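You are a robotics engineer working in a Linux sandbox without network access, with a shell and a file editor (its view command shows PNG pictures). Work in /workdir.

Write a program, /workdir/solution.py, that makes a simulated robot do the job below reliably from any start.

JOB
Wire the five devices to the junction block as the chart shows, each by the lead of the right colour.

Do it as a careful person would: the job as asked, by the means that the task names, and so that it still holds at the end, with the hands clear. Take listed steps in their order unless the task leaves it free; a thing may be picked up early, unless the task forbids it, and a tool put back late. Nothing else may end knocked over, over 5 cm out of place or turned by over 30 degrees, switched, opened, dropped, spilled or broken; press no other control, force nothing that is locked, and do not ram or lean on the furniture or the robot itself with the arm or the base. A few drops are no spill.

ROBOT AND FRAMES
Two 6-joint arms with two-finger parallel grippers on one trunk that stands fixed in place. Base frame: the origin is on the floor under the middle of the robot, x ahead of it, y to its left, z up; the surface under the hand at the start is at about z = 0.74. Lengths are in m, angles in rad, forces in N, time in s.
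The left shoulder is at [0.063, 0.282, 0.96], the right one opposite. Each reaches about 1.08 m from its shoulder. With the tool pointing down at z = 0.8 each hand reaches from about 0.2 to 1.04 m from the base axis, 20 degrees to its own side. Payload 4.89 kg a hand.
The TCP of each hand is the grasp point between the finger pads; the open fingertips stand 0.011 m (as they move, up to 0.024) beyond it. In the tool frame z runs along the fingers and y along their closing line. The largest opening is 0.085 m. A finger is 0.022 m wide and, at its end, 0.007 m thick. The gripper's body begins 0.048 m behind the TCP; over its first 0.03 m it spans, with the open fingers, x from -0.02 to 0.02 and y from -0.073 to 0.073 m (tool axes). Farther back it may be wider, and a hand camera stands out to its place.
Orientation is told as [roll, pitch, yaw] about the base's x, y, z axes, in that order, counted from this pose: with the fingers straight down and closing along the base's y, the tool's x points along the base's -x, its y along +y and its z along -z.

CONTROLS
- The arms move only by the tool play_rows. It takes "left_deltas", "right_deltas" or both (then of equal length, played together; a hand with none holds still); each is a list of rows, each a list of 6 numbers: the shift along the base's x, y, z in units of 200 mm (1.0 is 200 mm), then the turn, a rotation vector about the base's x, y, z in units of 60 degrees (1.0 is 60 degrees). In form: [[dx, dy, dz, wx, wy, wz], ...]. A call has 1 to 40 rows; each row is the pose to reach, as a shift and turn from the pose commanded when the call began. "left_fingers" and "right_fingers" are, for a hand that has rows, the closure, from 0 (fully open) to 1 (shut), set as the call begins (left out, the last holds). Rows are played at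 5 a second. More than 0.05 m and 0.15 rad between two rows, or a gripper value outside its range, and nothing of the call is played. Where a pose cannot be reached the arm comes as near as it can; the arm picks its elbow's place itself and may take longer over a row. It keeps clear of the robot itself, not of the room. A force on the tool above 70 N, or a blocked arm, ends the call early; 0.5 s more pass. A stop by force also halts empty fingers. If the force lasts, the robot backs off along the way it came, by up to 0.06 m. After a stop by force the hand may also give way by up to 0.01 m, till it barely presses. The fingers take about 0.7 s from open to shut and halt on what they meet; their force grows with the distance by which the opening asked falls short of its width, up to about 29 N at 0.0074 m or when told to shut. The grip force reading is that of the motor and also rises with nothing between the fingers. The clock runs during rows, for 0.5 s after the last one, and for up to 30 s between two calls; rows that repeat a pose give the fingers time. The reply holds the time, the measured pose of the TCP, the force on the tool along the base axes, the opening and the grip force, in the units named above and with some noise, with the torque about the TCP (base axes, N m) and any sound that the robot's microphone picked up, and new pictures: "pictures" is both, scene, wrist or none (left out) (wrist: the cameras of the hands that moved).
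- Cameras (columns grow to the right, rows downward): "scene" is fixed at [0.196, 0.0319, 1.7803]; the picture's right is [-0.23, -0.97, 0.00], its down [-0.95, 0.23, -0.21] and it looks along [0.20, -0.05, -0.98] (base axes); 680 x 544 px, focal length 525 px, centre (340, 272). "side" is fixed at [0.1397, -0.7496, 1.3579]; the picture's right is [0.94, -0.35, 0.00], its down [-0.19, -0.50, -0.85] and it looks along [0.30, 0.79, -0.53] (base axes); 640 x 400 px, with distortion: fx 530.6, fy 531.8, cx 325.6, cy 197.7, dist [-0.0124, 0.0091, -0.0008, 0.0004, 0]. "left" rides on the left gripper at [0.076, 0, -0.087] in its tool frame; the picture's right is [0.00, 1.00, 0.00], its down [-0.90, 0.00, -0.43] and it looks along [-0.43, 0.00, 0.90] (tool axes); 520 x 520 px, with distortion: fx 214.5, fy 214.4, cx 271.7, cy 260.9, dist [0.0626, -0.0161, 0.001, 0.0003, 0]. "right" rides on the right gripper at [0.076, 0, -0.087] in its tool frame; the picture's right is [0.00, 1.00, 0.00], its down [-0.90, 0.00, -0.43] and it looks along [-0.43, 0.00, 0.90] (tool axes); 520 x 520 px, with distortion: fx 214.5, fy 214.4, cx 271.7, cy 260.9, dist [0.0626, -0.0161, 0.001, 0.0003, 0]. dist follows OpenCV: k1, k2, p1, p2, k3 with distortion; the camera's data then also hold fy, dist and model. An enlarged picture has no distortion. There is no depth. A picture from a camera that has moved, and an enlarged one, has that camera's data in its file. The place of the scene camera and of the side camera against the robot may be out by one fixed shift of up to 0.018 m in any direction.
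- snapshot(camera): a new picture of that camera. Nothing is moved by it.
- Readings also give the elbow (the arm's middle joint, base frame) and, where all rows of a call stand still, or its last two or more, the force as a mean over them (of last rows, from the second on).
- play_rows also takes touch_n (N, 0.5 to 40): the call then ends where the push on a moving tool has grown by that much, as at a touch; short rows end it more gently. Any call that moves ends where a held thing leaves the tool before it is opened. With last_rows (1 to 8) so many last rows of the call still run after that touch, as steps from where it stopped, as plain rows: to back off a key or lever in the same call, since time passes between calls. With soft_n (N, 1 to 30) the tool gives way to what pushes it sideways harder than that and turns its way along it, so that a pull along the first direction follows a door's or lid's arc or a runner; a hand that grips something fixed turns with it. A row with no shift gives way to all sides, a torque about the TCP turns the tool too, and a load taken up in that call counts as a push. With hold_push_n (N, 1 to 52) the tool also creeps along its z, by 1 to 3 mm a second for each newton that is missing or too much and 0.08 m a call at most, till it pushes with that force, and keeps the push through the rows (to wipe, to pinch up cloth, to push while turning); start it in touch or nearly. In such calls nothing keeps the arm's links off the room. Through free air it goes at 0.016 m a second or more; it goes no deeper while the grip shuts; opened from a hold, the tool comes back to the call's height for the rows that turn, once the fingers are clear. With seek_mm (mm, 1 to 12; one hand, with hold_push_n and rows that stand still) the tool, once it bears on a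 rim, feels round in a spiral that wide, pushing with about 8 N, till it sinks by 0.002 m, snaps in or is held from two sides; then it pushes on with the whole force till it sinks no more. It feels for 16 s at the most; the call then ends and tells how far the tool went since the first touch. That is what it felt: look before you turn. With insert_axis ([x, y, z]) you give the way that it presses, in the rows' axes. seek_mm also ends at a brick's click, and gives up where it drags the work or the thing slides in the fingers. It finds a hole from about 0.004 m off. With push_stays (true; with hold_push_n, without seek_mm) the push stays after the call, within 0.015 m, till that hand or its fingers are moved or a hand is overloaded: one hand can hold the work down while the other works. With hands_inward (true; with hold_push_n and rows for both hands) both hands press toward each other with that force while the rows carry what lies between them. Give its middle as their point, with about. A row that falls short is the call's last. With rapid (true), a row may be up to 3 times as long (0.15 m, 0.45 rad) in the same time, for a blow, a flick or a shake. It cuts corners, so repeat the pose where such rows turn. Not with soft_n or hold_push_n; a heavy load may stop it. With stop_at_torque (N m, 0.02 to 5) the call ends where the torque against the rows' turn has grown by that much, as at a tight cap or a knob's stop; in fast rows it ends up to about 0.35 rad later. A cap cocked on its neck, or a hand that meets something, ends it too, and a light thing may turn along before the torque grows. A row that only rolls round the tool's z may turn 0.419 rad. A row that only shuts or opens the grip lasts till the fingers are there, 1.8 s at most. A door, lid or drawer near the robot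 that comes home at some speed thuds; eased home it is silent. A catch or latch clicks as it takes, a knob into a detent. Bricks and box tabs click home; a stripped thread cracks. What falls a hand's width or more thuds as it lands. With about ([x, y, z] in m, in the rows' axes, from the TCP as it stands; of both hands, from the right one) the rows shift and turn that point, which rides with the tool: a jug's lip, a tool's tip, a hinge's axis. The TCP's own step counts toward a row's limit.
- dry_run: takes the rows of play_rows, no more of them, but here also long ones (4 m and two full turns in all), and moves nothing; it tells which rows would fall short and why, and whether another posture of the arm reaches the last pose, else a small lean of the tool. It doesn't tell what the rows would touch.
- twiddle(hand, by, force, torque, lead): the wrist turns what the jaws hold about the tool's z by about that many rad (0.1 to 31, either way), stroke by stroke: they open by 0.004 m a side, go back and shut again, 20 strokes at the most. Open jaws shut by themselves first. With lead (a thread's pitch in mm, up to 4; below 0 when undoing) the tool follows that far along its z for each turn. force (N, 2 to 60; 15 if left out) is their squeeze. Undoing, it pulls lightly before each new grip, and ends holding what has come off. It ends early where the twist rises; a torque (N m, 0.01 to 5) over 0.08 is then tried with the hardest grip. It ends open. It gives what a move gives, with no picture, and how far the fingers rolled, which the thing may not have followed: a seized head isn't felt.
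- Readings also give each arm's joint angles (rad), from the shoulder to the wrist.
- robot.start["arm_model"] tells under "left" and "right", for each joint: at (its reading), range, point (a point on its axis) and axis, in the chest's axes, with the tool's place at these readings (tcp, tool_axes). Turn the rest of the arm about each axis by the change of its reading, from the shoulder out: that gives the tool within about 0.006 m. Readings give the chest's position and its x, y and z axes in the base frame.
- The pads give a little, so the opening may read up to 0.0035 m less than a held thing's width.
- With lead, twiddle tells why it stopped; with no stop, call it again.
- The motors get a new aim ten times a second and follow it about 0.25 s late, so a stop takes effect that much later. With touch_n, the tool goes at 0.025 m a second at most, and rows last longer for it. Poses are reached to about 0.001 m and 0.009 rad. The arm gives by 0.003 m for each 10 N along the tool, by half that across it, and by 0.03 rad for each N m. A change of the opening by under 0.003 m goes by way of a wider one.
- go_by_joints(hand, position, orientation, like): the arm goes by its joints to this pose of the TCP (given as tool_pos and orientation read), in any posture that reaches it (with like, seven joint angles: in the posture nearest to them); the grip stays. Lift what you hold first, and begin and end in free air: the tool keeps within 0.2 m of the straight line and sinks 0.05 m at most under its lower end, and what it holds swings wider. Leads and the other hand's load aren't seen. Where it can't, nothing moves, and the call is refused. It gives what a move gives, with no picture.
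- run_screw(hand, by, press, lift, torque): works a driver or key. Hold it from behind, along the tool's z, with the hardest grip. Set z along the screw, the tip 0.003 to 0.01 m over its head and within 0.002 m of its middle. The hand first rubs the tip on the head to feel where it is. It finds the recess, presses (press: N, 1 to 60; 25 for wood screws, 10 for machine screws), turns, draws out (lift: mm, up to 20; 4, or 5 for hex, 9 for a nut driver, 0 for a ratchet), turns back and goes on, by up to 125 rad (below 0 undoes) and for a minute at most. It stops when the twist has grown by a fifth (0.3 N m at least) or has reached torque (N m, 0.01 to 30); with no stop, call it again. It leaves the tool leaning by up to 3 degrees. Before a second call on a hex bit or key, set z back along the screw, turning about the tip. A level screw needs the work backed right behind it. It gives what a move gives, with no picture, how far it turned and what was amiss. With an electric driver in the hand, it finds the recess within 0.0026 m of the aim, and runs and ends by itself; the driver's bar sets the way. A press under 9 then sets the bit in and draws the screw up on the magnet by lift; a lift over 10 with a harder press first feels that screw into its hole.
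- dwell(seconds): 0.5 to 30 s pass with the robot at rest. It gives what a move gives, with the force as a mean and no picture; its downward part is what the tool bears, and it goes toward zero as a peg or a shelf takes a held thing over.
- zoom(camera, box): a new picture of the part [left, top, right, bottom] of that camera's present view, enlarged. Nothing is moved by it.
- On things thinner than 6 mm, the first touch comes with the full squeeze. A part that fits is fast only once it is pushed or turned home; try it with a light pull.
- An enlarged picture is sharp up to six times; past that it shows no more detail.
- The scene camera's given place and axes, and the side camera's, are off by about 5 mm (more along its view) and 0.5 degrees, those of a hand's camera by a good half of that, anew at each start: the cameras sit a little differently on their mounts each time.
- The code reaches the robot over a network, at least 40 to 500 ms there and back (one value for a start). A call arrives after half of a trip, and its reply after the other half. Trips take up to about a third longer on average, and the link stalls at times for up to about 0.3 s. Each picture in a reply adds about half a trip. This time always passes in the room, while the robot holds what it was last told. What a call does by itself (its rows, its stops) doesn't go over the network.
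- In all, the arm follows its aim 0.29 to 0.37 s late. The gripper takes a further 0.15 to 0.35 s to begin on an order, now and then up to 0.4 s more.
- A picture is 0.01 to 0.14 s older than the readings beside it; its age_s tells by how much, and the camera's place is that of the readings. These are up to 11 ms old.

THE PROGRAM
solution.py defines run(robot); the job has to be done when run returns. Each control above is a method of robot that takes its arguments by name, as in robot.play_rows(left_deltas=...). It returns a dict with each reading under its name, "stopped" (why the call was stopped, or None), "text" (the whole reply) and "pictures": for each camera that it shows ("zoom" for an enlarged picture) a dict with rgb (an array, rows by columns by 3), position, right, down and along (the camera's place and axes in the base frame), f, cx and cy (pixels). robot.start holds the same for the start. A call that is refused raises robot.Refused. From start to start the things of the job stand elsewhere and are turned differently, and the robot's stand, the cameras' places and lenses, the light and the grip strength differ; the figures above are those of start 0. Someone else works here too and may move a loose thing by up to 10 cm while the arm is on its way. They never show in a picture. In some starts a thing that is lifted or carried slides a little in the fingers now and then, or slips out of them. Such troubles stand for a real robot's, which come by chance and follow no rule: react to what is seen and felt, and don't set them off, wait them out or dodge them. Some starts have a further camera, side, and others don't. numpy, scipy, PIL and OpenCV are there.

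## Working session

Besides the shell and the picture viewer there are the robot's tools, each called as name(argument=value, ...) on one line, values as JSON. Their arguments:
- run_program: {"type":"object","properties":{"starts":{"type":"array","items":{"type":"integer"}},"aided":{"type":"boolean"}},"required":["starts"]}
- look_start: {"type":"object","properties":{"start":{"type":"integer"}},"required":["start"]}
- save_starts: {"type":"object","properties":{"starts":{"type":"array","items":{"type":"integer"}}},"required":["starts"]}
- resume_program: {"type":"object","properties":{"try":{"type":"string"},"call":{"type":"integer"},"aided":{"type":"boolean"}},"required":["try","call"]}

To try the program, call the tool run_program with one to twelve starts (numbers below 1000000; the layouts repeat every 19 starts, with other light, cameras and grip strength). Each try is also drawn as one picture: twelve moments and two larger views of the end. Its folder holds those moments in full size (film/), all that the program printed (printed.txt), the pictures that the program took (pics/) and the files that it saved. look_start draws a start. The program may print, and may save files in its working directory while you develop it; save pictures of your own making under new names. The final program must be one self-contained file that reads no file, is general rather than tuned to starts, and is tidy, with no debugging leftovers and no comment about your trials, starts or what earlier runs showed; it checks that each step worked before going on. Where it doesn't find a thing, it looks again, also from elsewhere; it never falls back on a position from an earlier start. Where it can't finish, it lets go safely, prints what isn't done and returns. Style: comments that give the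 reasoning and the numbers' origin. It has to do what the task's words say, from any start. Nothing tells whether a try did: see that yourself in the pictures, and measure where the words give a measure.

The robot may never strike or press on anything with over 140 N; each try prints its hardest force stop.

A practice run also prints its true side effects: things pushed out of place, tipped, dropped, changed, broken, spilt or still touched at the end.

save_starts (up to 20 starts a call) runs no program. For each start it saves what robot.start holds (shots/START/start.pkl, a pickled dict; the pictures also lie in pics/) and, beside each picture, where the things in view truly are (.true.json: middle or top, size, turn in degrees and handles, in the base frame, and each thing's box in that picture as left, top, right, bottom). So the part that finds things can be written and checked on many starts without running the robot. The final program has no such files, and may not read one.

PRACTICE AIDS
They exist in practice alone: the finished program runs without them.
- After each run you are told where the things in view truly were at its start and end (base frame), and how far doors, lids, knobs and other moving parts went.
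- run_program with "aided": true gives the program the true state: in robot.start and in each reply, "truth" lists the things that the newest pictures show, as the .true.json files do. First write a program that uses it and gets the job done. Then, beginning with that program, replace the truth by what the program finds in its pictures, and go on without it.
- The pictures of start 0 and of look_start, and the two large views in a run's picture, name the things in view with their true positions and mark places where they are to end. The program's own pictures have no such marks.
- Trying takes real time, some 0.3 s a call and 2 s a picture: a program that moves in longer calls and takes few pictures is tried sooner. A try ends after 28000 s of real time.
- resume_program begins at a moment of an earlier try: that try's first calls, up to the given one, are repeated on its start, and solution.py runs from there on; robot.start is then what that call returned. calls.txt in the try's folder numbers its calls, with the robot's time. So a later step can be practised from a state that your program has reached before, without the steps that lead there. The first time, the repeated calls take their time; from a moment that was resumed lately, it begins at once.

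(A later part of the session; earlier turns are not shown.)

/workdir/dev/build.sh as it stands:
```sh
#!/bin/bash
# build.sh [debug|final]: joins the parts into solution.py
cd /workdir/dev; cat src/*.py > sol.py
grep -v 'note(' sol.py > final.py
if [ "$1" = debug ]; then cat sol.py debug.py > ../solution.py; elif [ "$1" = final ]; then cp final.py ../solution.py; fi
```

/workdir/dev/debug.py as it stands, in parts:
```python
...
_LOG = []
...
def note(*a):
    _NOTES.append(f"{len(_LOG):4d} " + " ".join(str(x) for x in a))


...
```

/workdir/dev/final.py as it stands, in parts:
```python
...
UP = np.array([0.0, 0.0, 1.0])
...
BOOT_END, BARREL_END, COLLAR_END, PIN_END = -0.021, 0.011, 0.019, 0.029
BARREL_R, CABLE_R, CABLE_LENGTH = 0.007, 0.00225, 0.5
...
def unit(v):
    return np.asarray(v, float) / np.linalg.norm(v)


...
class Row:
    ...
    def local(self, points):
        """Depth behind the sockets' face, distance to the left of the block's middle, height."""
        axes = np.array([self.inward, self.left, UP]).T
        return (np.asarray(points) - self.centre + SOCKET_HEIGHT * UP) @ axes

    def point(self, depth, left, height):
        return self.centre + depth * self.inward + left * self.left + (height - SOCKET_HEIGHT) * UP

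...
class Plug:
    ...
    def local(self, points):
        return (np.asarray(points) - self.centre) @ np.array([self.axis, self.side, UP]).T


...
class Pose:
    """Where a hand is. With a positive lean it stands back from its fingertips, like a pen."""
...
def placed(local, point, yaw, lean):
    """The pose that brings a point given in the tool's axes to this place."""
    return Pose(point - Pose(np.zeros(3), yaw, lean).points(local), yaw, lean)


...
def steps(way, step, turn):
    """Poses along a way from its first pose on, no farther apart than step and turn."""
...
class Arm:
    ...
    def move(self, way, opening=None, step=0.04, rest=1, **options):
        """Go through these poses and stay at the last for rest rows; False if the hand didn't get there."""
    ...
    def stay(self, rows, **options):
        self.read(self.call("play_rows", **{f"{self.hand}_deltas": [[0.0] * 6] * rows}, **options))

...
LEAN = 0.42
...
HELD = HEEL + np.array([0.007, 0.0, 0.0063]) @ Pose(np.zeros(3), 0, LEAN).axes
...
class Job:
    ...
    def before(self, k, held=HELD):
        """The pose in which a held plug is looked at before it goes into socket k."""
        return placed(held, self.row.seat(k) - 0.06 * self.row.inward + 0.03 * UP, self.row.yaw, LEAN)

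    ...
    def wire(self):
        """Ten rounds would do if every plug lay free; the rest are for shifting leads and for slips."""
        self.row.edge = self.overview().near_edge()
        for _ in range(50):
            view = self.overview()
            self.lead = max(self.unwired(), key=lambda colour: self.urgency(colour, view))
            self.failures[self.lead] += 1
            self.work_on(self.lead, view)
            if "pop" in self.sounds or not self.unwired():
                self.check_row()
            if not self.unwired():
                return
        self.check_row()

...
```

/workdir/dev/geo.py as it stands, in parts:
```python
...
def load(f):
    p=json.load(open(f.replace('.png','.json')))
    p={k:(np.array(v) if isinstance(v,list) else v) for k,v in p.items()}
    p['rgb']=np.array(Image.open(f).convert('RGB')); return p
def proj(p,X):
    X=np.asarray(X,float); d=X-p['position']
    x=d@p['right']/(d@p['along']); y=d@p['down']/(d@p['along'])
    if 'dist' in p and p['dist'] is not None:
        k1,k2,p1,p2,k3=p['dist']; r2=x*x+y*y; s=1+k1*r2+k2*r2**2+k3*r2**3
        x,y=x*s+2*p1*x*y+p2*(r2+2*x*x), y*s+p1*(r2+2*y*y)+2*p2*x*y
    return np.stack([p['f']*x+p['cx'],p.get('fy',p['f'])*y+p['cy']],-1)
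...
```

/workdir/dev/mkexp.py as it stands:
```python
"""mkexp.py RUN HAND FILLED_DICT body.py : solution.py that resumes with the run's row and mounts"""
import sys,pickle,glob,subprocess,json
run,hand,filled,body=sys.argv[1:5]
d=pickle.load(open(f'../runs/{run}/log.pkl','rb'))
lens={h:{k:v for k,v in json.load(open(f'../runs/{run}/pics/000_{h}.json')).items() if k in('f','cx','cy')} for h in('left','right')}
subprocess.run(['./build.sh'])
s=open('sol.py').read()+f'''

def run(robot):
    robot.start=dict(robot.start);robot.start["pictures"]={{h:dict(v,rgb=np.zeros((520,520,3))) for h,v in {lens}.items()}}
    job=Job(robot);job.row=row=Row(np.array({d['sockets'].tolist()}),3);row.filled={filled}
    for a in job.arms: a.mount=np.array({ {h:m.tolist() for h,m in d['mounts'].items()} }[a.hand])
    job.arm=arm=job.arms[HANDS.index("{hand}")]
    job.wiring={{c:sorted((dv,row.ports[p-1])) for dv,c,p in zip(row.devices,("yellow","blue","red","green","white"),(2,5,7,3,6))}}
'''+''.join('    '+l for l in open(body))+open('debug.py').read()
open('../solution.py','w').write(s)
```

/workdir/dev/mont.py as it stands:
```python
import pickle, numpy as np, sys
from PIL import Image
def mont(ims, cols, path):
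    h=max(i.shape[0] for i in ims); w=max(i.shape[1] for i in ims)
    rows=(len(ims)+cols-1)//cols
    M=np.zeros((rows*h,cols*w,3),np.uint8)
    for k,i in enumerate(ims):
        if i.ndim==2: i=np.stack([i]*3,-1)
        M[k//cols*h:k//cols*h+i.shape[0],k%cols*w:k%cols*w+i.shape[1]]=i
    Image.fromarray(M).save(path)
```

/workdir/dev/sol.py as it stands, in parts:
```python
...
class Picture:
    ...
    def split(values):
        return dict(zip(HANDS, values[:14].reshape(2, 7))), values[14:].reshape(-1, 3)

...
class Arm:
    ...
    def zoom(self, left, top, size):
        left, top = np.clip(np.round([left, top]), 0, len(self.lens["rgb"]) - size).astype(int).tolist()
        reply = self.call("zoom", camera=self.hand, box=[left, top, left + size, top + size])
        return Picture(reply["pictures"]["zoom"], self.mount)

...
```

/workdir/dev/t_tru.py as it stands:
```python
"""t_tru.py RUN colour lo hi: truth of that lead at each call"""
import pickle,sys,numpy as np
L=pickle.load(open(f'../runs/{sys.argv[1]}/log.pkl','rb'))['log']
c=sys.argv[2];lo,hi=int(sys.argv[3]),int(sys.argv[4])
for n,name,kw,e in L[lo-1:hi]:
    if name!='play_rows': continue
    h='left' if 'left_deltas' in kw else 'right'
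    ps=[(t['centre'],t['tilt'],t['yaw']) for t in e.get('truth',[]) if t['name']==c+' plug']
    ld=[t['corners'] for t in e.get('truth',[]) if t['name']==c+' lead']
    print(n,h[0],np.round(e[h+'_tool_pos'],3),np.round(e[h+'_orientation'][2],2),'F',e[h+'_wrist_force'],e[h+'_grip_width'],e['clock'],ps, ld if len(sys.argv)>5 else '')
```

View /workdir/v/a.png

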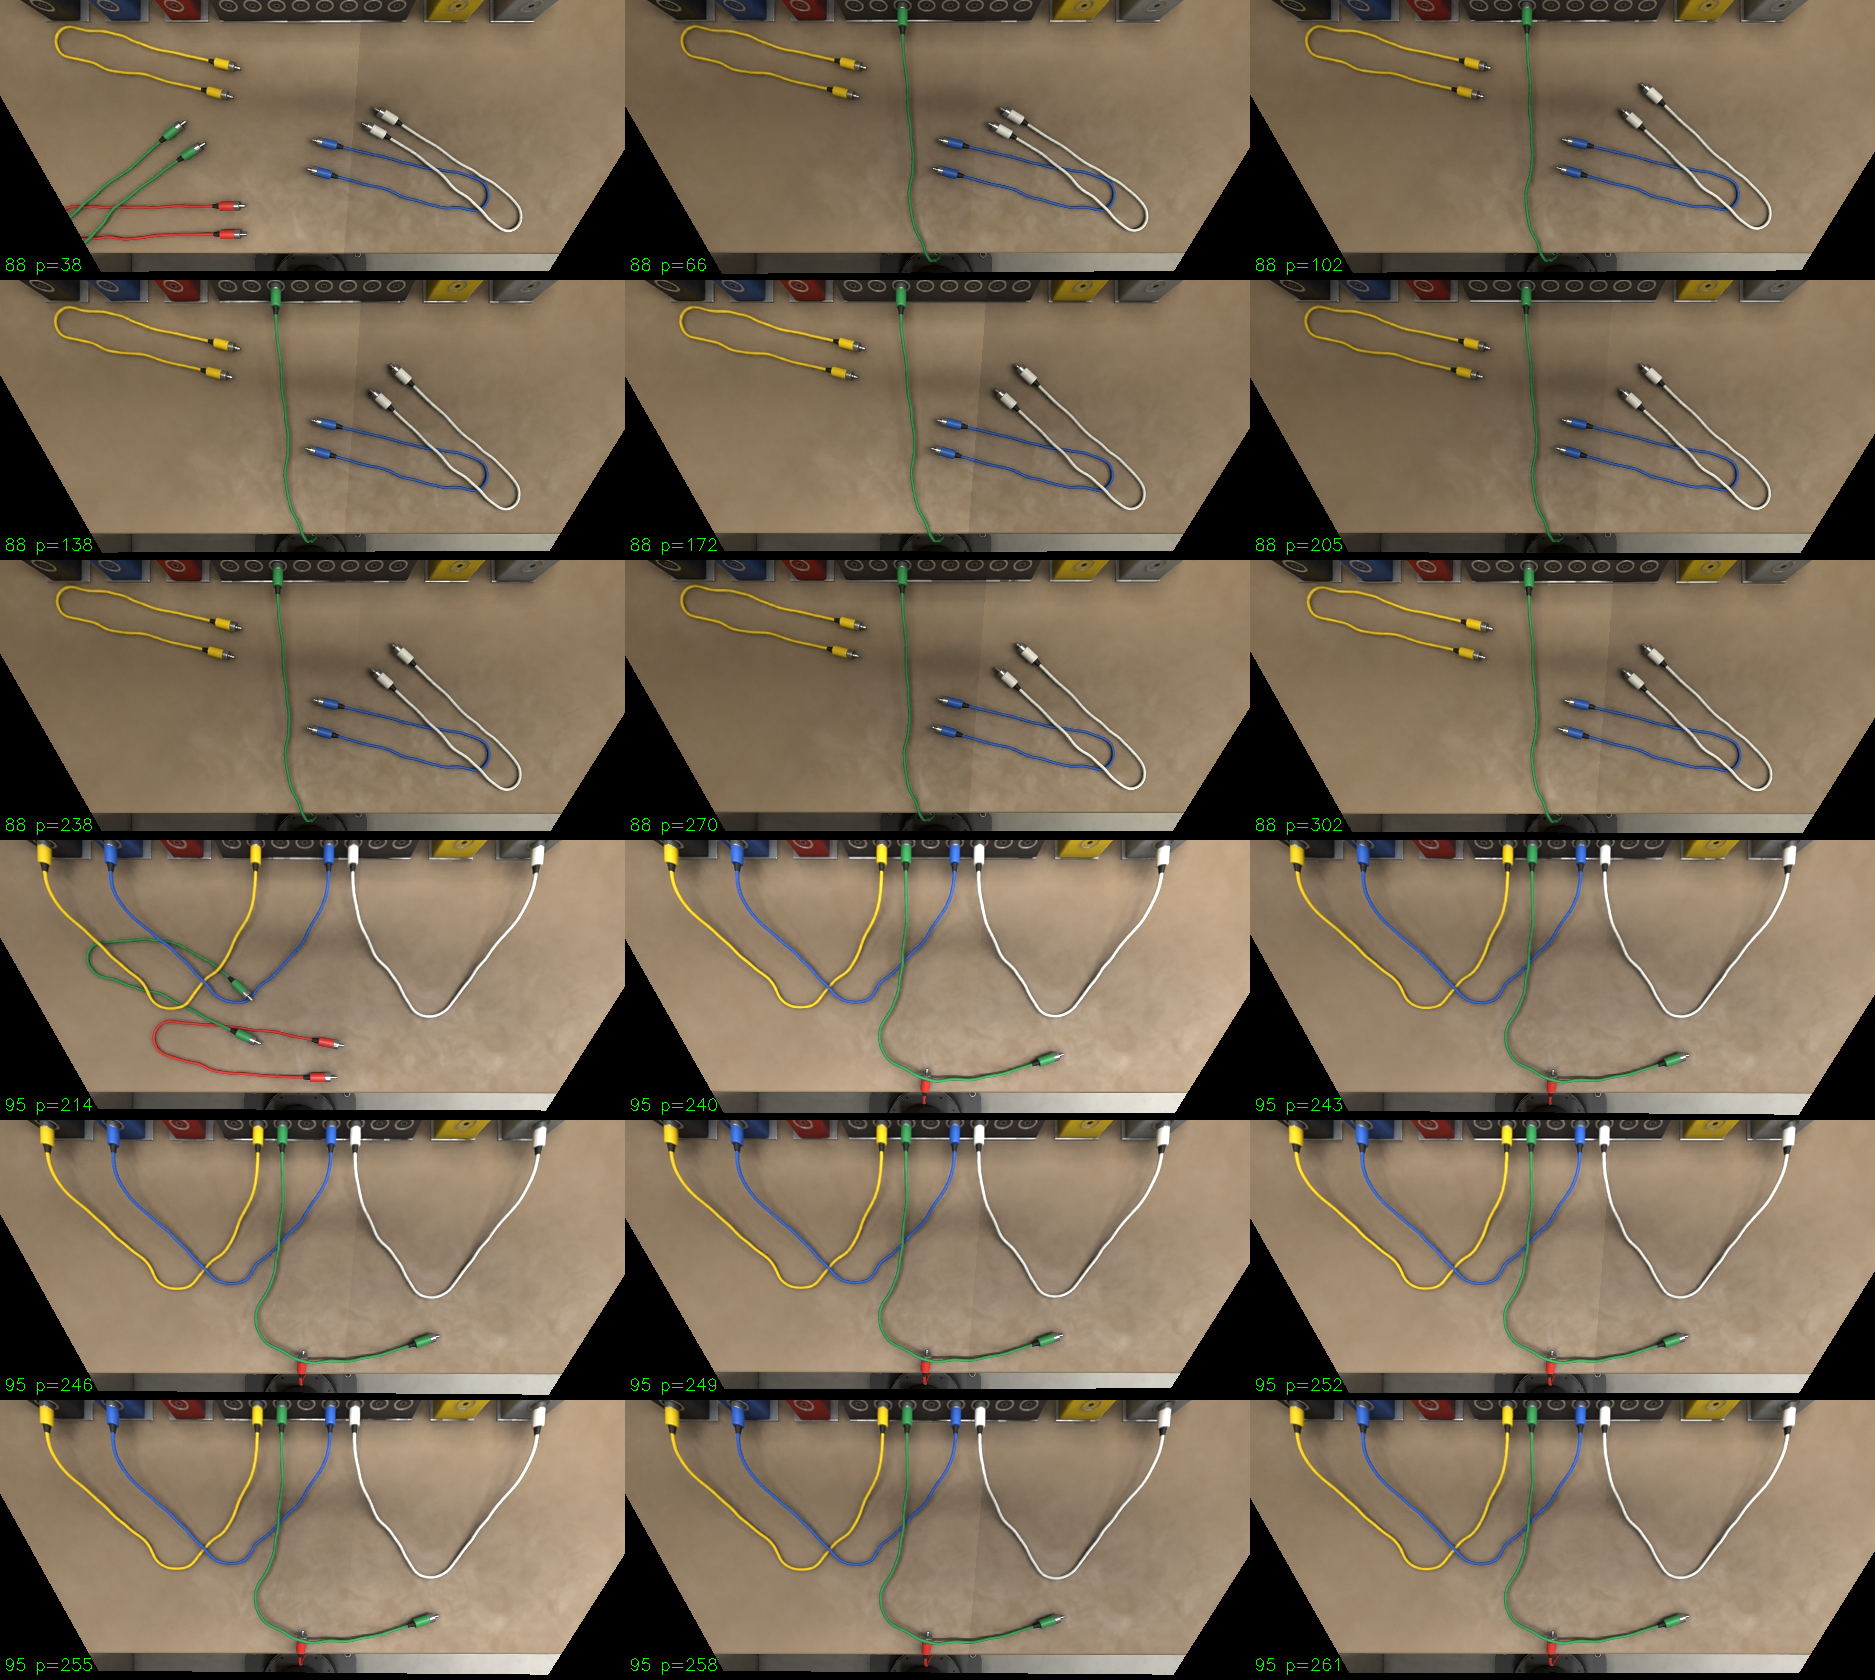

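```bash
cd /workdir/dev; python3 t_tru.py 022_start88 red 36 42 c | cut -c1-400;  python3 t_tru.py 022_start88 green 36 42 c | cut -c1-400; python3 - <<'E'
from geo import *
a=np.array(Image.open('../runs/021_start88/film/02_104s.png').convert('RGB'));print(a.shape)
b=np.array(Image.open('../runs/021_start88/film/01_37s.png').convert('RGB'))
h,w=a.shape[:2]
mont([cv2.resize(b[int(h*.3):int(h*.8),int(w*.1):int(w*.6)],(900,720),interpolation=cv2.INTER_CUBIC),cv2.resize(a[int(h*.5):,int(w*.4):int(w*.9)],(900,720),interpolation=cv2.INTER_CUBIC)],2,'../v/a.png')
E
```

```text
36 r [0.437 0.206 0.768] -0.9 F [-0.2, -0.6, 1.0] 0.0245 63.3 [([0.291, 0.112, 0.747], 91, 5.0), ([0.333, 0.113, 0.747], 91, 5.0)] [[[0.293, 0.364, 0.748], [0.291, 0.135, 0.747], [0.333, 0.136, 0.747], [0.324, 0.365, 0.744]]]
37 r [0.438 0.205 0.768] -0.9 F [0.6, 0.1, 0.2] 0.0135 65.7 [([0.291, 0.112, 0.747], 91, 5.0), ([0.333, 0.113, 0.747], 91, 5.0)] [[[0.293, 0.364, 0.748], [0.291, 0.135, 0.747], [0.333, 0.136, 0.747], [0.324, 0.365, 0.744]]]
38 r [ 0.49  -0.068  1.32 ] 0.0 F [0.8, -0.3, -0.3] 0.0135 95.8 [([0.307, 0.016, 0.748], 88, 70.0), ([0.312, -0.001, 0.747], 90, 90.0)] [[[0.329, 0.009, 0.748], [0.444, -0.076, 0.888], [0.445, -0.024, 0.867], [0.329, 0.009, 0.748]]]
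39 r [ 0.506 -0.246  1.322] 0.0 F [0.0, -0.3, -0.6] 0.0135 103.9 [([0.321, 0.006, 0.747], 90, 32.0), ([0.309, -0.007, 0.747], 91, 54.0)] [[[0.326, -0.021, 0.747], [0.481, -0.187, 0.747], [0.503, -0.165, 0.752], [0.334, -0.012, 0.748]]]
40 r [0.466 0.013 0.911] 0.0 F [-0.2, 0.2, -0.3] 0.0135 112.3 [([0.321, 0.007, 0.747], 89, 31.0), ([0.308, -0.007, 0.747], 91, 55.0)] [[[0.326, -0.021, 0.747], [0.481, -0.187, 0.747], [0.503, -0.164, 0.752], [0.334, -0.012, 0.748]]]
41 r [0.524 0.04  0.831] -0.01 F [0.0, 0.8, 0.0] 0.0135 114.8 [([0.328, 0.008, 0.748], 89, -26.0), ([0.309, -0.007, 0.747], 91, 55.0)] [[[0.326, -0.021, 0.747], [0.484, -0.187, 0.747], [0.505, -0.163, 0.752], [0.339, -0.012, 0.748]]]
36 r [0.437 0.206 0.768] -0.9 F [-0.2, -0.6, 1.0] 0.0245 63.3 [([0.414, 0.17, 0.747], 91, 37.0), ([0.444, 0.197, 0.747], 91, 43.0)] [[[0.257, 0.361, 0.747], [0.402, 0.189, 0.747], [0.43, 0.215, 0.747], [0.279, 0.385, 0.742]]]
37 r [0.438 0.205 0.768] -0.9 F [0.6, 0.1, 0.2] 0.0135 65.7 [([0.414, 0.17, 0.747], 91, 37.0), ([0.444, 0.197, 0.747], 91, 43.0)] [[[0.257, 0.361, 0.747], [0.402, 0.189, 0.747], [0.43, 0.215, 0.747], [0.279, 0.385, 0.742]]]
38 r [ 0.49  -0.068  1.32 ] 0.0 F [0.8, -0.3, -0.3] 0.0135 95.8 [([0.433, -0.062, 0.809], 4, 171.0), ([0.499, -0.068, 1.3], 91, 94.0)] [[[0.434, -0.062, 0.832], [0.477, -0.068, 1.3], [0.477, -0.068, 1.3], [0.447, -0.04, 1.076]]]
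39 r [ 0.506 -0.246  1.322] 0.0 F [0.0, -0.3, -0.6] 0.0135 103.9 [([0.417, -0.247, 0.814], 2, 170.0), ([0.516, -0.246, 1.301], 94, 113.0)] [[[0.44, -0.214, 1.073], [0.417, -0.247, 0.836], [0.493, -0.246, 1.3], [0.493, -0.246, 1.3]]]
40 r [0.466 0.013 0.911] 0.0 F [-0.2, 0.2, -0.3] 0.0135 112.3 [([0.427, -0.213, 0.749], 83, -89.0), ([0.475, 0.013, 0.89], 94, 114.0)] [[[0.274, -0.035, 0.743], [0.413, -0.195, 0.752], [0.453, 0.013, 0.888], [0.282, 0.017, 0.749]]]
41 r [0.524 0.04  0.831] -0.01 F [0.0, 0.8, 0.0] 0.0135 114.8 [([0.426, -0.213, 0.749], 82, -79.0), ([0.534, 0.039, 0.81], 94, 111.0)] [[[0.282, -0.022, 0.742], [0.413, -0.195, 0.752], [0.511, 0.04, 0.809], [0.298, 0.024, 0.749]]]
(400, 640, 3)
```

View /workdir/v/a.png

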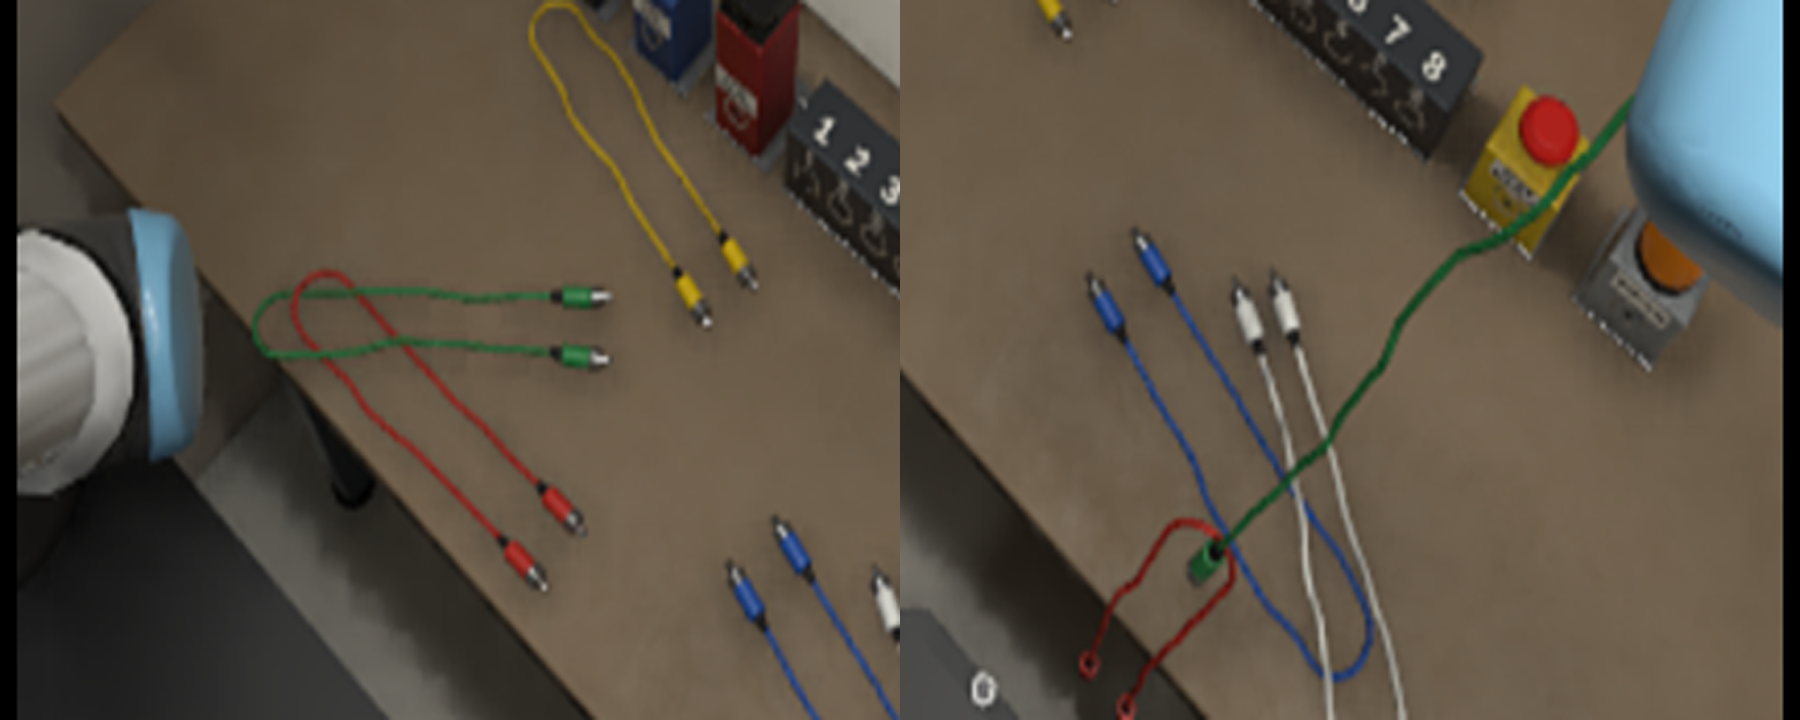

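```bash
cd /workdir/dev; cp final.py final_v6.py; cat > e1.py <<'E'
row.edge=-0.347
def tru(tag):
    e=_LOG[-1][3]
    ps=[(t['centre'],t['tilt']) for t in e['truth'] if t['name']=='yellow plug']
    note(tag,arm.pose.position,ps,[t['corners'] for t in e['truth'] if t['name']=='yellow lead'])
k=4;side=1
anchor = row.point(BOOT_END - COLLAR_END, row.local(row.sockets[k])[1], CABLE_R)
def poses(aside,depth,side=1):
    spot=row.point(depth,row.local(anchor)[1]+side*aside,CABLE_R)
    half = (spot - anchor) / 2
    bend = anchor + half + side * np.cross(UP, unit(half)) * np.sqrt(max(CABLE_LENGTH ** 2 / 4 - half @ half, 0))
    return [placed(HELD, point + 0.07 * row.inward + height * UP, row.yaw, LEAN) for point, height in ((spot, 0.56), (spot, 0.49), (bend, 0.25))]+[job.before(k)]
def lay(tag,way,fine=False,step=0.015):
    arm.move([way[0]],rest=4);tru(tag+' top')
    if fine:
        P=steps(way,0.06,0.13)
        for p in P:
            arm.move([p],step=step,rest=0);tru(tag)
            robot.snapshot(camera='scene')
    else:
        arm.move(way[1:],step=step,rest=2);tru(tag+' laid')
    arm.stay(15);tru(tag+' later')
    arm.move([Pose(row.point(-0.13,row.local(arm.pose.position)[1],0.58),row.yaw,LEAN)],step=0.03)
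lay('fine',poses(0.283,-0.167),True)
lay('narrow',poses(0.18,-0.12))
lay('right',poses(0.25,-0.14,-1))
lay('inner',poses(0.29,-0.08))
lay('wide',poses(0.38,-0.12))
E
sed -i 's/^    self.overview()$/    self.overview()/' debug.py; python3 mkexp.py 022_start88 left '{5:"green",11:"green"}' e1.py
```

```text
(no output)
```

resume_program(try="022_start88", call=81, aided=true)

```text
start 88: the program ran to its end; ended at 364 s after 47 calls; force stops 0; side effects: ey yellow lead a is still touched; picture: runs/023_start88/film.png
truly, at the start (base frame, m): yellow lead middle [0.558, 0.266, 0.743]; yellow plug middle [0.501, 0.131, 0.747], turned 113.0 degrees; yellow plug middle [0.543, 0.12, 0.747], turned 27.0 degrees; blue lead middle [0.37, -0.167, 0.743]; blue plug middle [0.383, -0.024, 0.747], turned 8.0 degrees; blue plug middle [0.426, -0.032, 0.747], turned 83.0 degrees; red lead middle [0.309, 0.257, 0.744]; red plug middle [0.291, 0.112, 0.747], turned 5.0 degrees; red plug middle [0.333, 0.113, 0.747], turned 5.0 degrees; green lead middle [0.338, 0.295, 0.745]; green plug middle [0.414, 0.17, 0.747], turned 37.0 degrees; green plug middle [0.444, 0.197, 0.747], turned 43.0 degrees; white lead middle [0.375, -0.232, 0.745]; white plug middle [0.445, -0.104, 0.747], turned 152.0 degrees; white plug middle [0.467, -0.122, 0.747], turned 142.0 degrees; wiring chart middle [0.828, 0.097, 0.873], turned -91.0 degrees
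truly, at the end (base frame, m): yellow lead middle [0.426, 0.088, 1.085]; yellow plug middle [0.49, 0.074, 1.303], turned 1.0 degrees; yellow plug middle [0.438, 0.125, 0.823], turned 166.0 degrees; blue lead middle [0.382, -0.17, 0.743]; blue plug middle [0.424, -0.035, 0.747], turned -8.0 degrees; blue plug middle [0.439, -0.036, 0.747], turned 34.0 degrees; red lead middle [0.502, -0.163, 0.751]; red plug middle [0.402, -0.058, 0.752], turned 21.0 degrees; red plug middle [0.394, -0.073, 0.748], turned 44.0 degrees; green lead middle [0.465, -0.079, 0.76]; green plug middle [0.595, -0.21, 0.78], turned -88.0 degrees; green plug middle [0.595, 0.039, 0.78], turned 88.0 degrees; white lead middle [0.387, -0.234, 0.744]; white plug middle [0.479, -0.126, 0.747], turned 120.0 degrees; white plug middle [0.505, -0.145, 0.747], turned 122.0 degrees
```

```bash
cd /workdir/dev; cp final_v6.py ../solution.py; cut -c1-260 ../runs/023_start88/notes.txt; python3 - <<'E'
from geo import *
fs=sorted(glob.glob('../runs/023_start88/pics/*scene.png'));print(len(fs))
ims=[]
for f in fs[-15:]:
    p=load(f)
    q=proj(p,[0.42,0.25,0.8]).astype(int)
    im=np.pad(p['rgb'],((200,200),(200,200),(0,0)))[q[1]+200-130:q[1]+200+130,q[0]+200-160:q[0]+200+160]
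    ims.append(cv2.resize(im,None,fx=1.2,fy=1.2,interpolation=cv2.INTER_CUBIC))
mont(ims,5,'../v/a.png')
E
```

```text
   1 fine top [0.5063 0.356  1.3221] [([0.517, 0.356, 1.301], 91), ([0.428, 0.393, 0.814], 8)] [[[0.422, 0.391, 0.874], [0.433, 0.341, 1.079], [0.495, 0.356, 1.301], [0.495, 0.356, 1.301]]]
   2 fine [0.5058 0.3562 1.2872] [([0.517, 0.356, 1.266], 91), ([0.435, 0.385, 0.778], 9)] [[[0.427, 0.384, 0.842], [0.436, 0.34, 1.044], [0.494, 0.356, 1.266], [0.494, 0.356, 1.266]]]
   4 fine [0.5055 0.355  1.2529] [([0.517, 0.355, 1.232], 91), ([0.39, 0.397, 0.764], 17)] [[[0.4, 0.333, 1.003], [0.494, 0.355, 1.231], [0.494, 0.355, 1.231], [0.376, 0.398, 0.822]]]
   6 fine [0.4867 0.318  1.2125] [([0.498, 0.318, 1.191], 91), ([0.411, 0.322, 0.754], 59)] [[[0.361, 0.286, 0.972], [0.475, 0.318, 1.191], [0.475, 0.318, 1.191], [0.36, 0.345, 0.832]]]
   8 fine [0.466  0.2812 1.1722] [([0.478, 0.281, 1.151], 91), ([0.408, 0.315, 0.754], 59)] [[[0.327, 0.277, 0.873], [0.325, 0.219, 0.961], [0.455, 0.281, 1.151], [0.389, 0.317, 0.766]]]
  10 fine [0.4479 0.244  1.1319] [([0.459, 0.244, 1.111], 90), ([0.409, 0.31, 0.754], 59)] [[[0.306, 0.218, 0.873], [0.302, 0.171, 0.934], [0.436, 0.244, 1.111], [0.389, 0.308, 0.766]]]
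  12 fine [0.4288 0.2083 1.0924] [([0.44, 0.208, 1.071], 91), ([0.551, 0.343, 0.747], 91)] [[[0.367, 0.204, 0.956], [0.371, 0.182, 0.868], [0.53, 0.335, 0.747], [0.53, 0.335, 0.747]]]
  14 fine [0.4103 0.1721 1.0517] [([0.422, 0.172, 1.031], 91), ([0.546, 0.363, 0.747], 90)] [[[0.348, 0.189, 0.911], [0.399, 0.172, 1.03], [0.524, 0.359, 0.747], [0.524, 0.359, 0.747]]]
  16 fine [0.3897 0.1353 1.0122] [([0.401, 0.135, 0.991], 91), ([0.327, 0.51, 0.747], 90)] [[[0.318, 0.489, 0.747], [0.345, 0.143, 0.971], [0.378, 0.135, 0.991], [0.318, 0.489, 0.747]]]
  18 fine [0.4235 0.1186 0.9671] [([0.435, 0.119, 0.946], 91), ([0.271, 0.104, 0.491], 22)] [[[0.255, 0.126, 0.737], [0.412, 0.119, 0.946], [0.412, 0.119, 0.946], [0.257, 0.134, 0.679]]]
  20 fine [0.4568 0.1031 0.9206] [([0.468, 0.103, 0.9], 91), ([0.339, 0.116, 0.492], 22)] [[[0.254, 0.083, 0.719], [0.255, 0.082, 0.73], [0.445, 0.103, 0.9], [0.445, 0.103, 0.9]]]
  22 fine [0.4915 0.087  0.876 ] [([0.503, 0.087, 0.855], 91), ([0.266, 0.096, 0.478], 10)] [[[0.252, 0.084, 0.726], [0.48, 0.087, 0.854], [0.48, 0.087, 0.854], [0.264, 0.104, 0.542]]]
  24 fine [0.5242 0.074  0.8305] [([0.536, 0.074, 0.809], 91), ([0.203, 0.081, 0.497], 20)] [[[0.208, 0.086, 0.519], [0.513, 0.074, 0.809], [0.513, 0.074, 0.809], [0.208, 0.086, 0.519]]]
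  26 fine later [0.5241 0.074  0.8304] [([0.535, 0.074, 0.809], 91), ([0.261, 0.093, 0.491], 11)] [[[0.255, 0.085, 0.735], [0.513, 0.074, 0.809], [0.513, 0.074, 0.809], [0.259, 0.103, 0.556]]]
  28 narrow top [0.5515 0.2535 1.3219] [([0.563, 0.253, 1.301], 91), ([0.578, 0.197, 0.818], 24)] [[[0.504, 0.25, 1.234], [0.521, 0.202, 1.071], [0.569, 0.201, 0.839], [0.54, 0.253, 1.3]]]
  30 narrow laid [0.523  0.0716 0.8301] [([0.534, 0.072, 0.81], 90), ([0.297, 0.061, 0.497], 24)] [[[0.255, 0.09, 0.73], [0.511, 0.071, 0.81], [0.511, 0.071, 0.81], [0.255, 0.09, 0.725]]]
  31 narrow later [0.523  0.0716 0.8302] [([0.534, 0.072, 0.811], 90), ([0.258, 0.101, 0.492], 10)] [[[0.255, 0.09, 0.735], [0.511, 0.071, 0.811], [0.511, 0.071, 0.811], [0.257, 0.11, 0.556]]]
  33 right top [ 0.5315 -0.1788  1.3238] [([0.543, -0.179, 1.305], 88), ([0.388, -0.156, 0.828], 1)] [[[0.388, -0.156, 0.85], [0.52, -0.179, 1.306], [0.52, -0.179, 1.306], [0.388, -0.156, 0.85]]]
  35 right laid [0.5226 0.0737 0.8307] [([0.534, 0.074, 0.812], 88), ([0.588, -0.202, 0.747], 91)] [[[0.362, -0.043, 0.765], [0.373, -0.09, 0.752], [0.572, -0.186, 0.747], [0.511, 0.074, 0.813]]]
  36 right later [0.5226 0.0737 0.8308] [([0.534, 0.074, 0.812], 88), ([0.588, -0.202, 0.747], 91)] [[[0.362, -0.043, 0.765], [0.373, -0.09, 0.752], [0.572, -0.186, 0.747], [0.511, 0.074, 0.813]]]
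  38 inner top [0.5939 0.3633 1.3213] [([0.605, 0.363, 1.302], 88), ([0.564, 0.289, 0.819], 18)] [[[0.543, 0.305, 1.076], [0.559, 0.293, 0.84], [0.583, 0.363, 1.303], [0.543, 0.359, 1.239]]]
  40 inner laid [0.524  0.0721 0.8309] [([0.535, 0.072, 0.812], 88), ([0.548, 0.337, 0.747], 90)] [[[0.337, 0.169, 0.744], [0.513, 0.072, 0.813], [0.526, 0.331, 0.747], [0.338, 0.225, 0.742]]]
  41 inner later [0.524  0.0721 0.831 ] [([0.535, 0.072, 0.812], 88), ([0.548, 0.337, 0.747], 90)] [[[0.337, 0.169, 0.744], [0.513, 0.072, 0.813], [0.526, 0.331, 0.747], [0.338, 0.225, 0.742]]]
  43 wide top [0.5525 0.4518 1.3236] [([0.564, 0.452, 1.305], 85), ([0.5, 0.383, 0.823], 16)] [[[0.489, 0.395, 0.887], [0.496, 0.387, 0.845], [0.541, 0.452, 1.307], [0.512, 0.451, 1.29]]]
  45 wide laid [0.524  0.0736 0.8313] [([0.536, 0.074, 0.813], 83), ([0.485, 0.437, 0.747], 90)] [[[0.445, 0.393, 0.749], [0.412, 0.127, 0.77], [0.513, 0.074, 0.816], [0.469, 0.421, 0.747]]]
  46 wide later [0.5239 0.0736 0.8313] [([0.536, 0.074, 0.813], 83), ([0.485, 0.437, 0.747], 90)] [[[0.445, 0.393, 0.749], [0.412, 0.127, 0.77], [0.513, 0.074, 0.816], [0.469, 0.421, 0.747]]]
12
```

View /workdir/v/a.png

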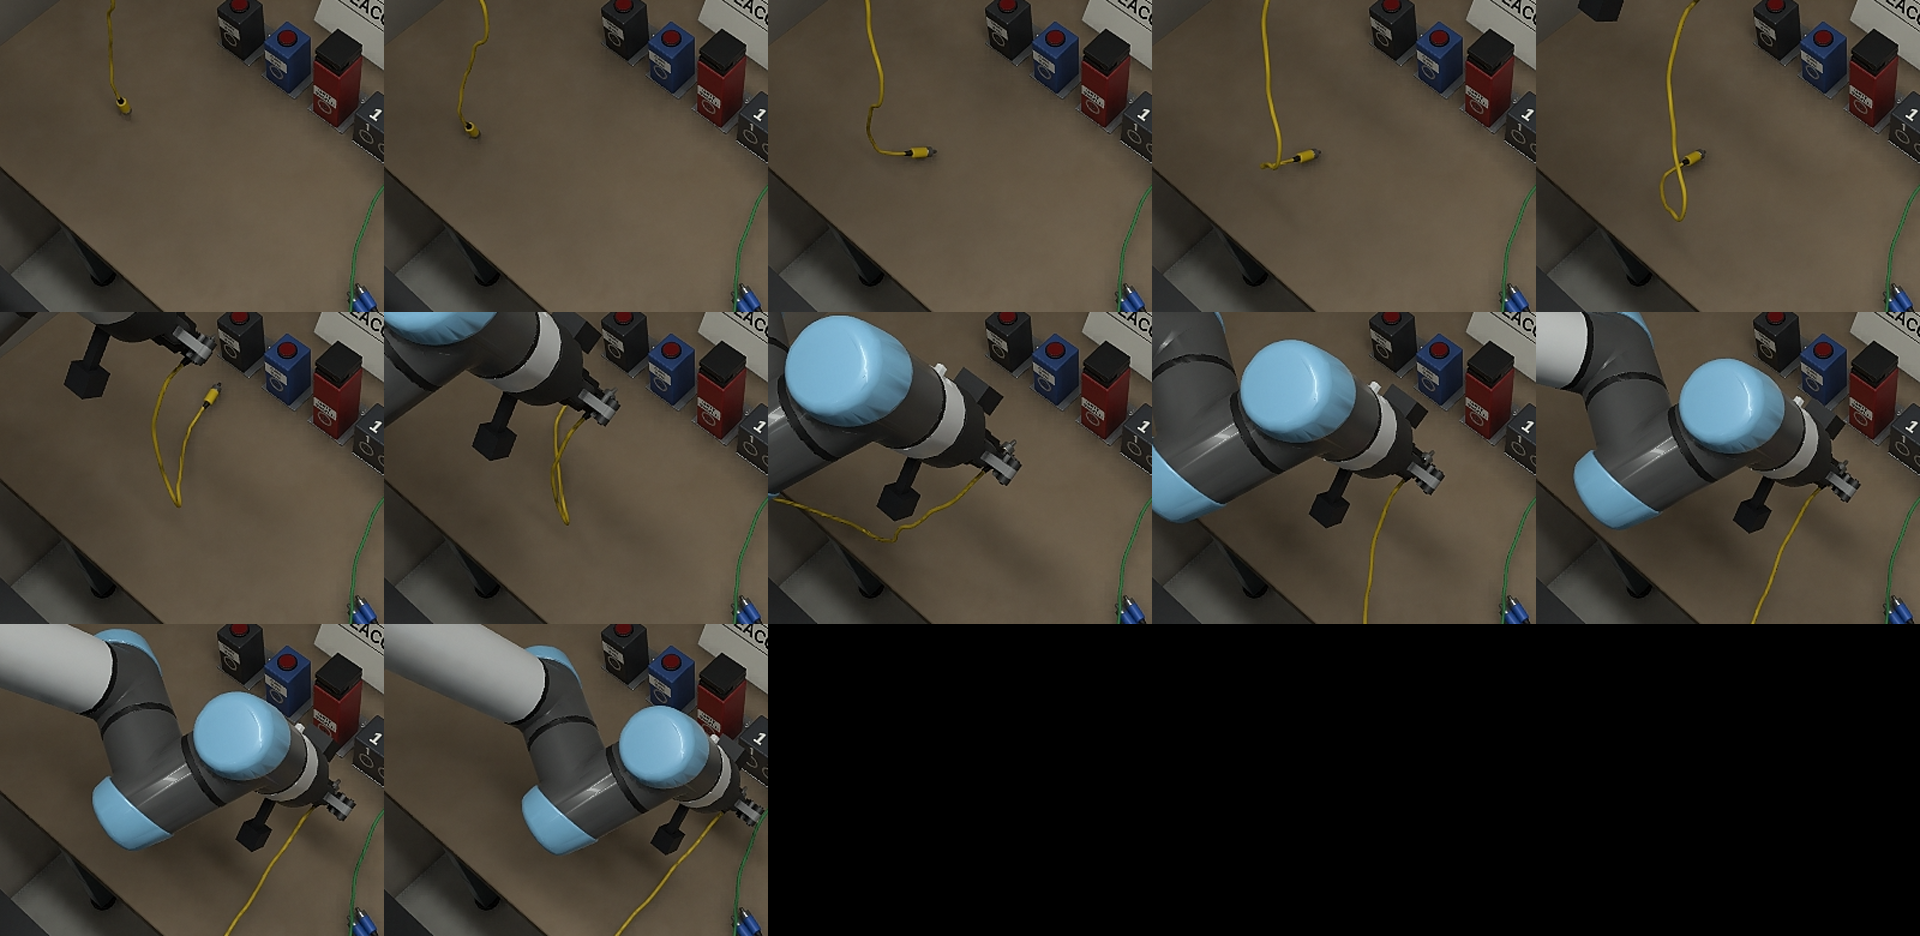

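```bash
cd /workdir/dev; ls ../runs/021_start95/pics | grep png | awk -F_ '$1>=205 && $1<=330' | tr '\n' ' '; grep -nE "^(19[0-9]|2[0-9][0-9]|3[0-2][0-9]) " ../runs/021_start95/calls.txt | awk '{printf "%s:%s:%s  ", $1,$2,$4}' | sed -E 's/[0-9]+:([0-9]+):/\1:/g' | cut -c1-2500; python3 - <<'E'
from geo import *
fs=sorted(glob.glob('../runs/021_start95/pics/*zoom.png'),key=lambda f:int(f.split('/')[-1].split('_')[0]))
fs=[f for f in fs if 213<=int(f.split('/')[-1].split('_')[0])<=240]
ims=[]
for f in fs:
    p=load(f);im=np.ascontiguousarray(p['rgb'][::-1,::-1]);cv2.putText(im,f.split('/')[-1][:3],(5,25),0,0.8,(0,255,0),2);ims.append(cv2.resize(im,(480,480)))
mont(ims,4,'../v/a.png')
E
```

```text
211_zoom.png 213_zoom.png 214_zoom.png 219_zoom.png 230_zoom.png 237_zoom.png 239_zoom.png 240_zoom.png 242_zoom.png 243_zoom.png 245_zoom.png 246_zoom.png 248_zoom.png 249_zoom.png 251_zoom.png 252_zoom.png 254_zoom.png 255_zoom.png 257_zoom.png 258_zoom.png 260_zoom.png 261_zoom.png 263_zoom.png 264_zoom.png 266_zoom.png 267_zoom.png 271_zoom.png 278_zoom.png 285_zoom.png 287_zoom.png 288_zoom.png 290_zoom.png 291_zoom.png 294_zoom.png 295_zoom.png 297_zoom.png 298_zoom.png 300_zoom.png 301_zoom.png 304_zoom.png 305_zoom.png 308_zoom.png 309_zoom.png 311_zoom.png 312_zoom.png 315_zoom.png 316_zoom.png 318_zoom.png 319_zoom.png 321_zoom.png 322_zoom.png 325_zoom.png 326_zoom.png 328_zoom.png 329_zoom.png 190:570.7:zoom  191:572.9:play_rows  192:578.7:play_rows  193:581.1:play_rows  194:582.4:play_rows  195:584.4:play_rows  196:584.4:zoom  197:587.0:play_rows  198:587.1:zoom  199:587.2:zoom  200:589.5:play_rows  201:589.6:zoom  202:589.7:zoom  203:592.1:play_rows  204:592.2:zoom  205:592.3:zoom  206:594.7:play_rows  207:594.8:zoom  208:594.9:zoom  209:597.2:play_rows  210:597.3:zoom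  211:597.4:zoom  212:599.8:play_rows  213:599.8:zoom  214:599.9:zoom  215:602.3:play_rows  216:602.4:zoom  217:602.5:zoom  218:604.9:play_rows  219:604.9:zoom  220:605.0:zoom  221:607.4:play_rows  222:607.4:zoom  223:607.5:zoom  224:609.9:play_rows  225:609.9:zoom  226:610.0:zoom  227:610.9:dry_run  228:613.8:play_rows  229:613.9:zoom  230:616.5:play_rows  231:617.7:play_rows  232:621.0:play_rows  233:623.3:play_rows  234:626.6:play_rows  235:636.7:play_rows  236:636.8:zoom  237:639.0:play_rows  238:644.7:play_rows  239:647.0:play_rows  240:648.5:play_rows  241:650.5:play_rows  242:650.5:zoom  243:653.5:play_rows  244:653.6:zoom  245:653.7:zoom  246:657.3:play_rows  247:657.4:zoom  248:657.5:zoom  249:660.4:play_rows  250:663.5:play_rows  251:663.5:zoom  252:663.6:zoom  253:667.4:play_rows  254:667.4:zoom  255:667.5:zoom  256:671.2:play_rows  257:671.3:zoom  258:671.4:zoom  259:674.9:play_rows  260:677.4:play_rows  261:677.5:zoom  262:677.6:zoom  263:681.5:play_rows  264:681.6:zoom  265:681.7:zoom  266:685.4:play_rows  267:685.5:zoom  268:685.6:zoom  269:688.5:play_rows  270:691.6:play_rows  271:691.7:zoom  272:691.8:zoom  273:695.5:play_rows  274:695.6:zoom  275:695.7:zoom  276:699.6:play_rows  277:699.6:zoom  278:699.7:zoom  279:703.1:play_rows  280:705.6:play_rows  281:705.7:zoom  282:705.8:zoom  283:709.6:play_rows  284:709.7:zoom  285:709.8:zoom  286:713.4:play_rows  287:713.5:zoom  288:713.6:zoom  289:716.4:play_rows  290:719.5:play_rows  291:719.5:zoom  292:719.7:zoom  293:723.4:play_rows  294:723.5:zoom  295:723.6:zoom  296:727.3:play_rows  297:727.4:zoom  298:727.5:zoom  299:730.8:play_rows  300:733.3:play_rows  301:733.4:zoom  302:733.4:zoom  303:737.2:play_rows  304:737.2:zoom  305:737.3:zoom  306:740.9:play_rows  307:741.0:zoom  308:741.1:zoom  309:743.9:play_rows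  310:747.0:play_rows  311:747.1:zoom  312:747.1:zoom  313:750.9:play_rows  314:751.0:zoom  315:751.1:zoom  316:754.8:play_rows  317:754.8:zoom  318:754.9:zoom  319:758.2:play_rows  320:760.7:play_rows  321:760.8:zoom  322:760.9:zoom  323:764.8:play_rows  324:764.8:zoom  325:764.9:zoom  326:768.5:play_rows  
```

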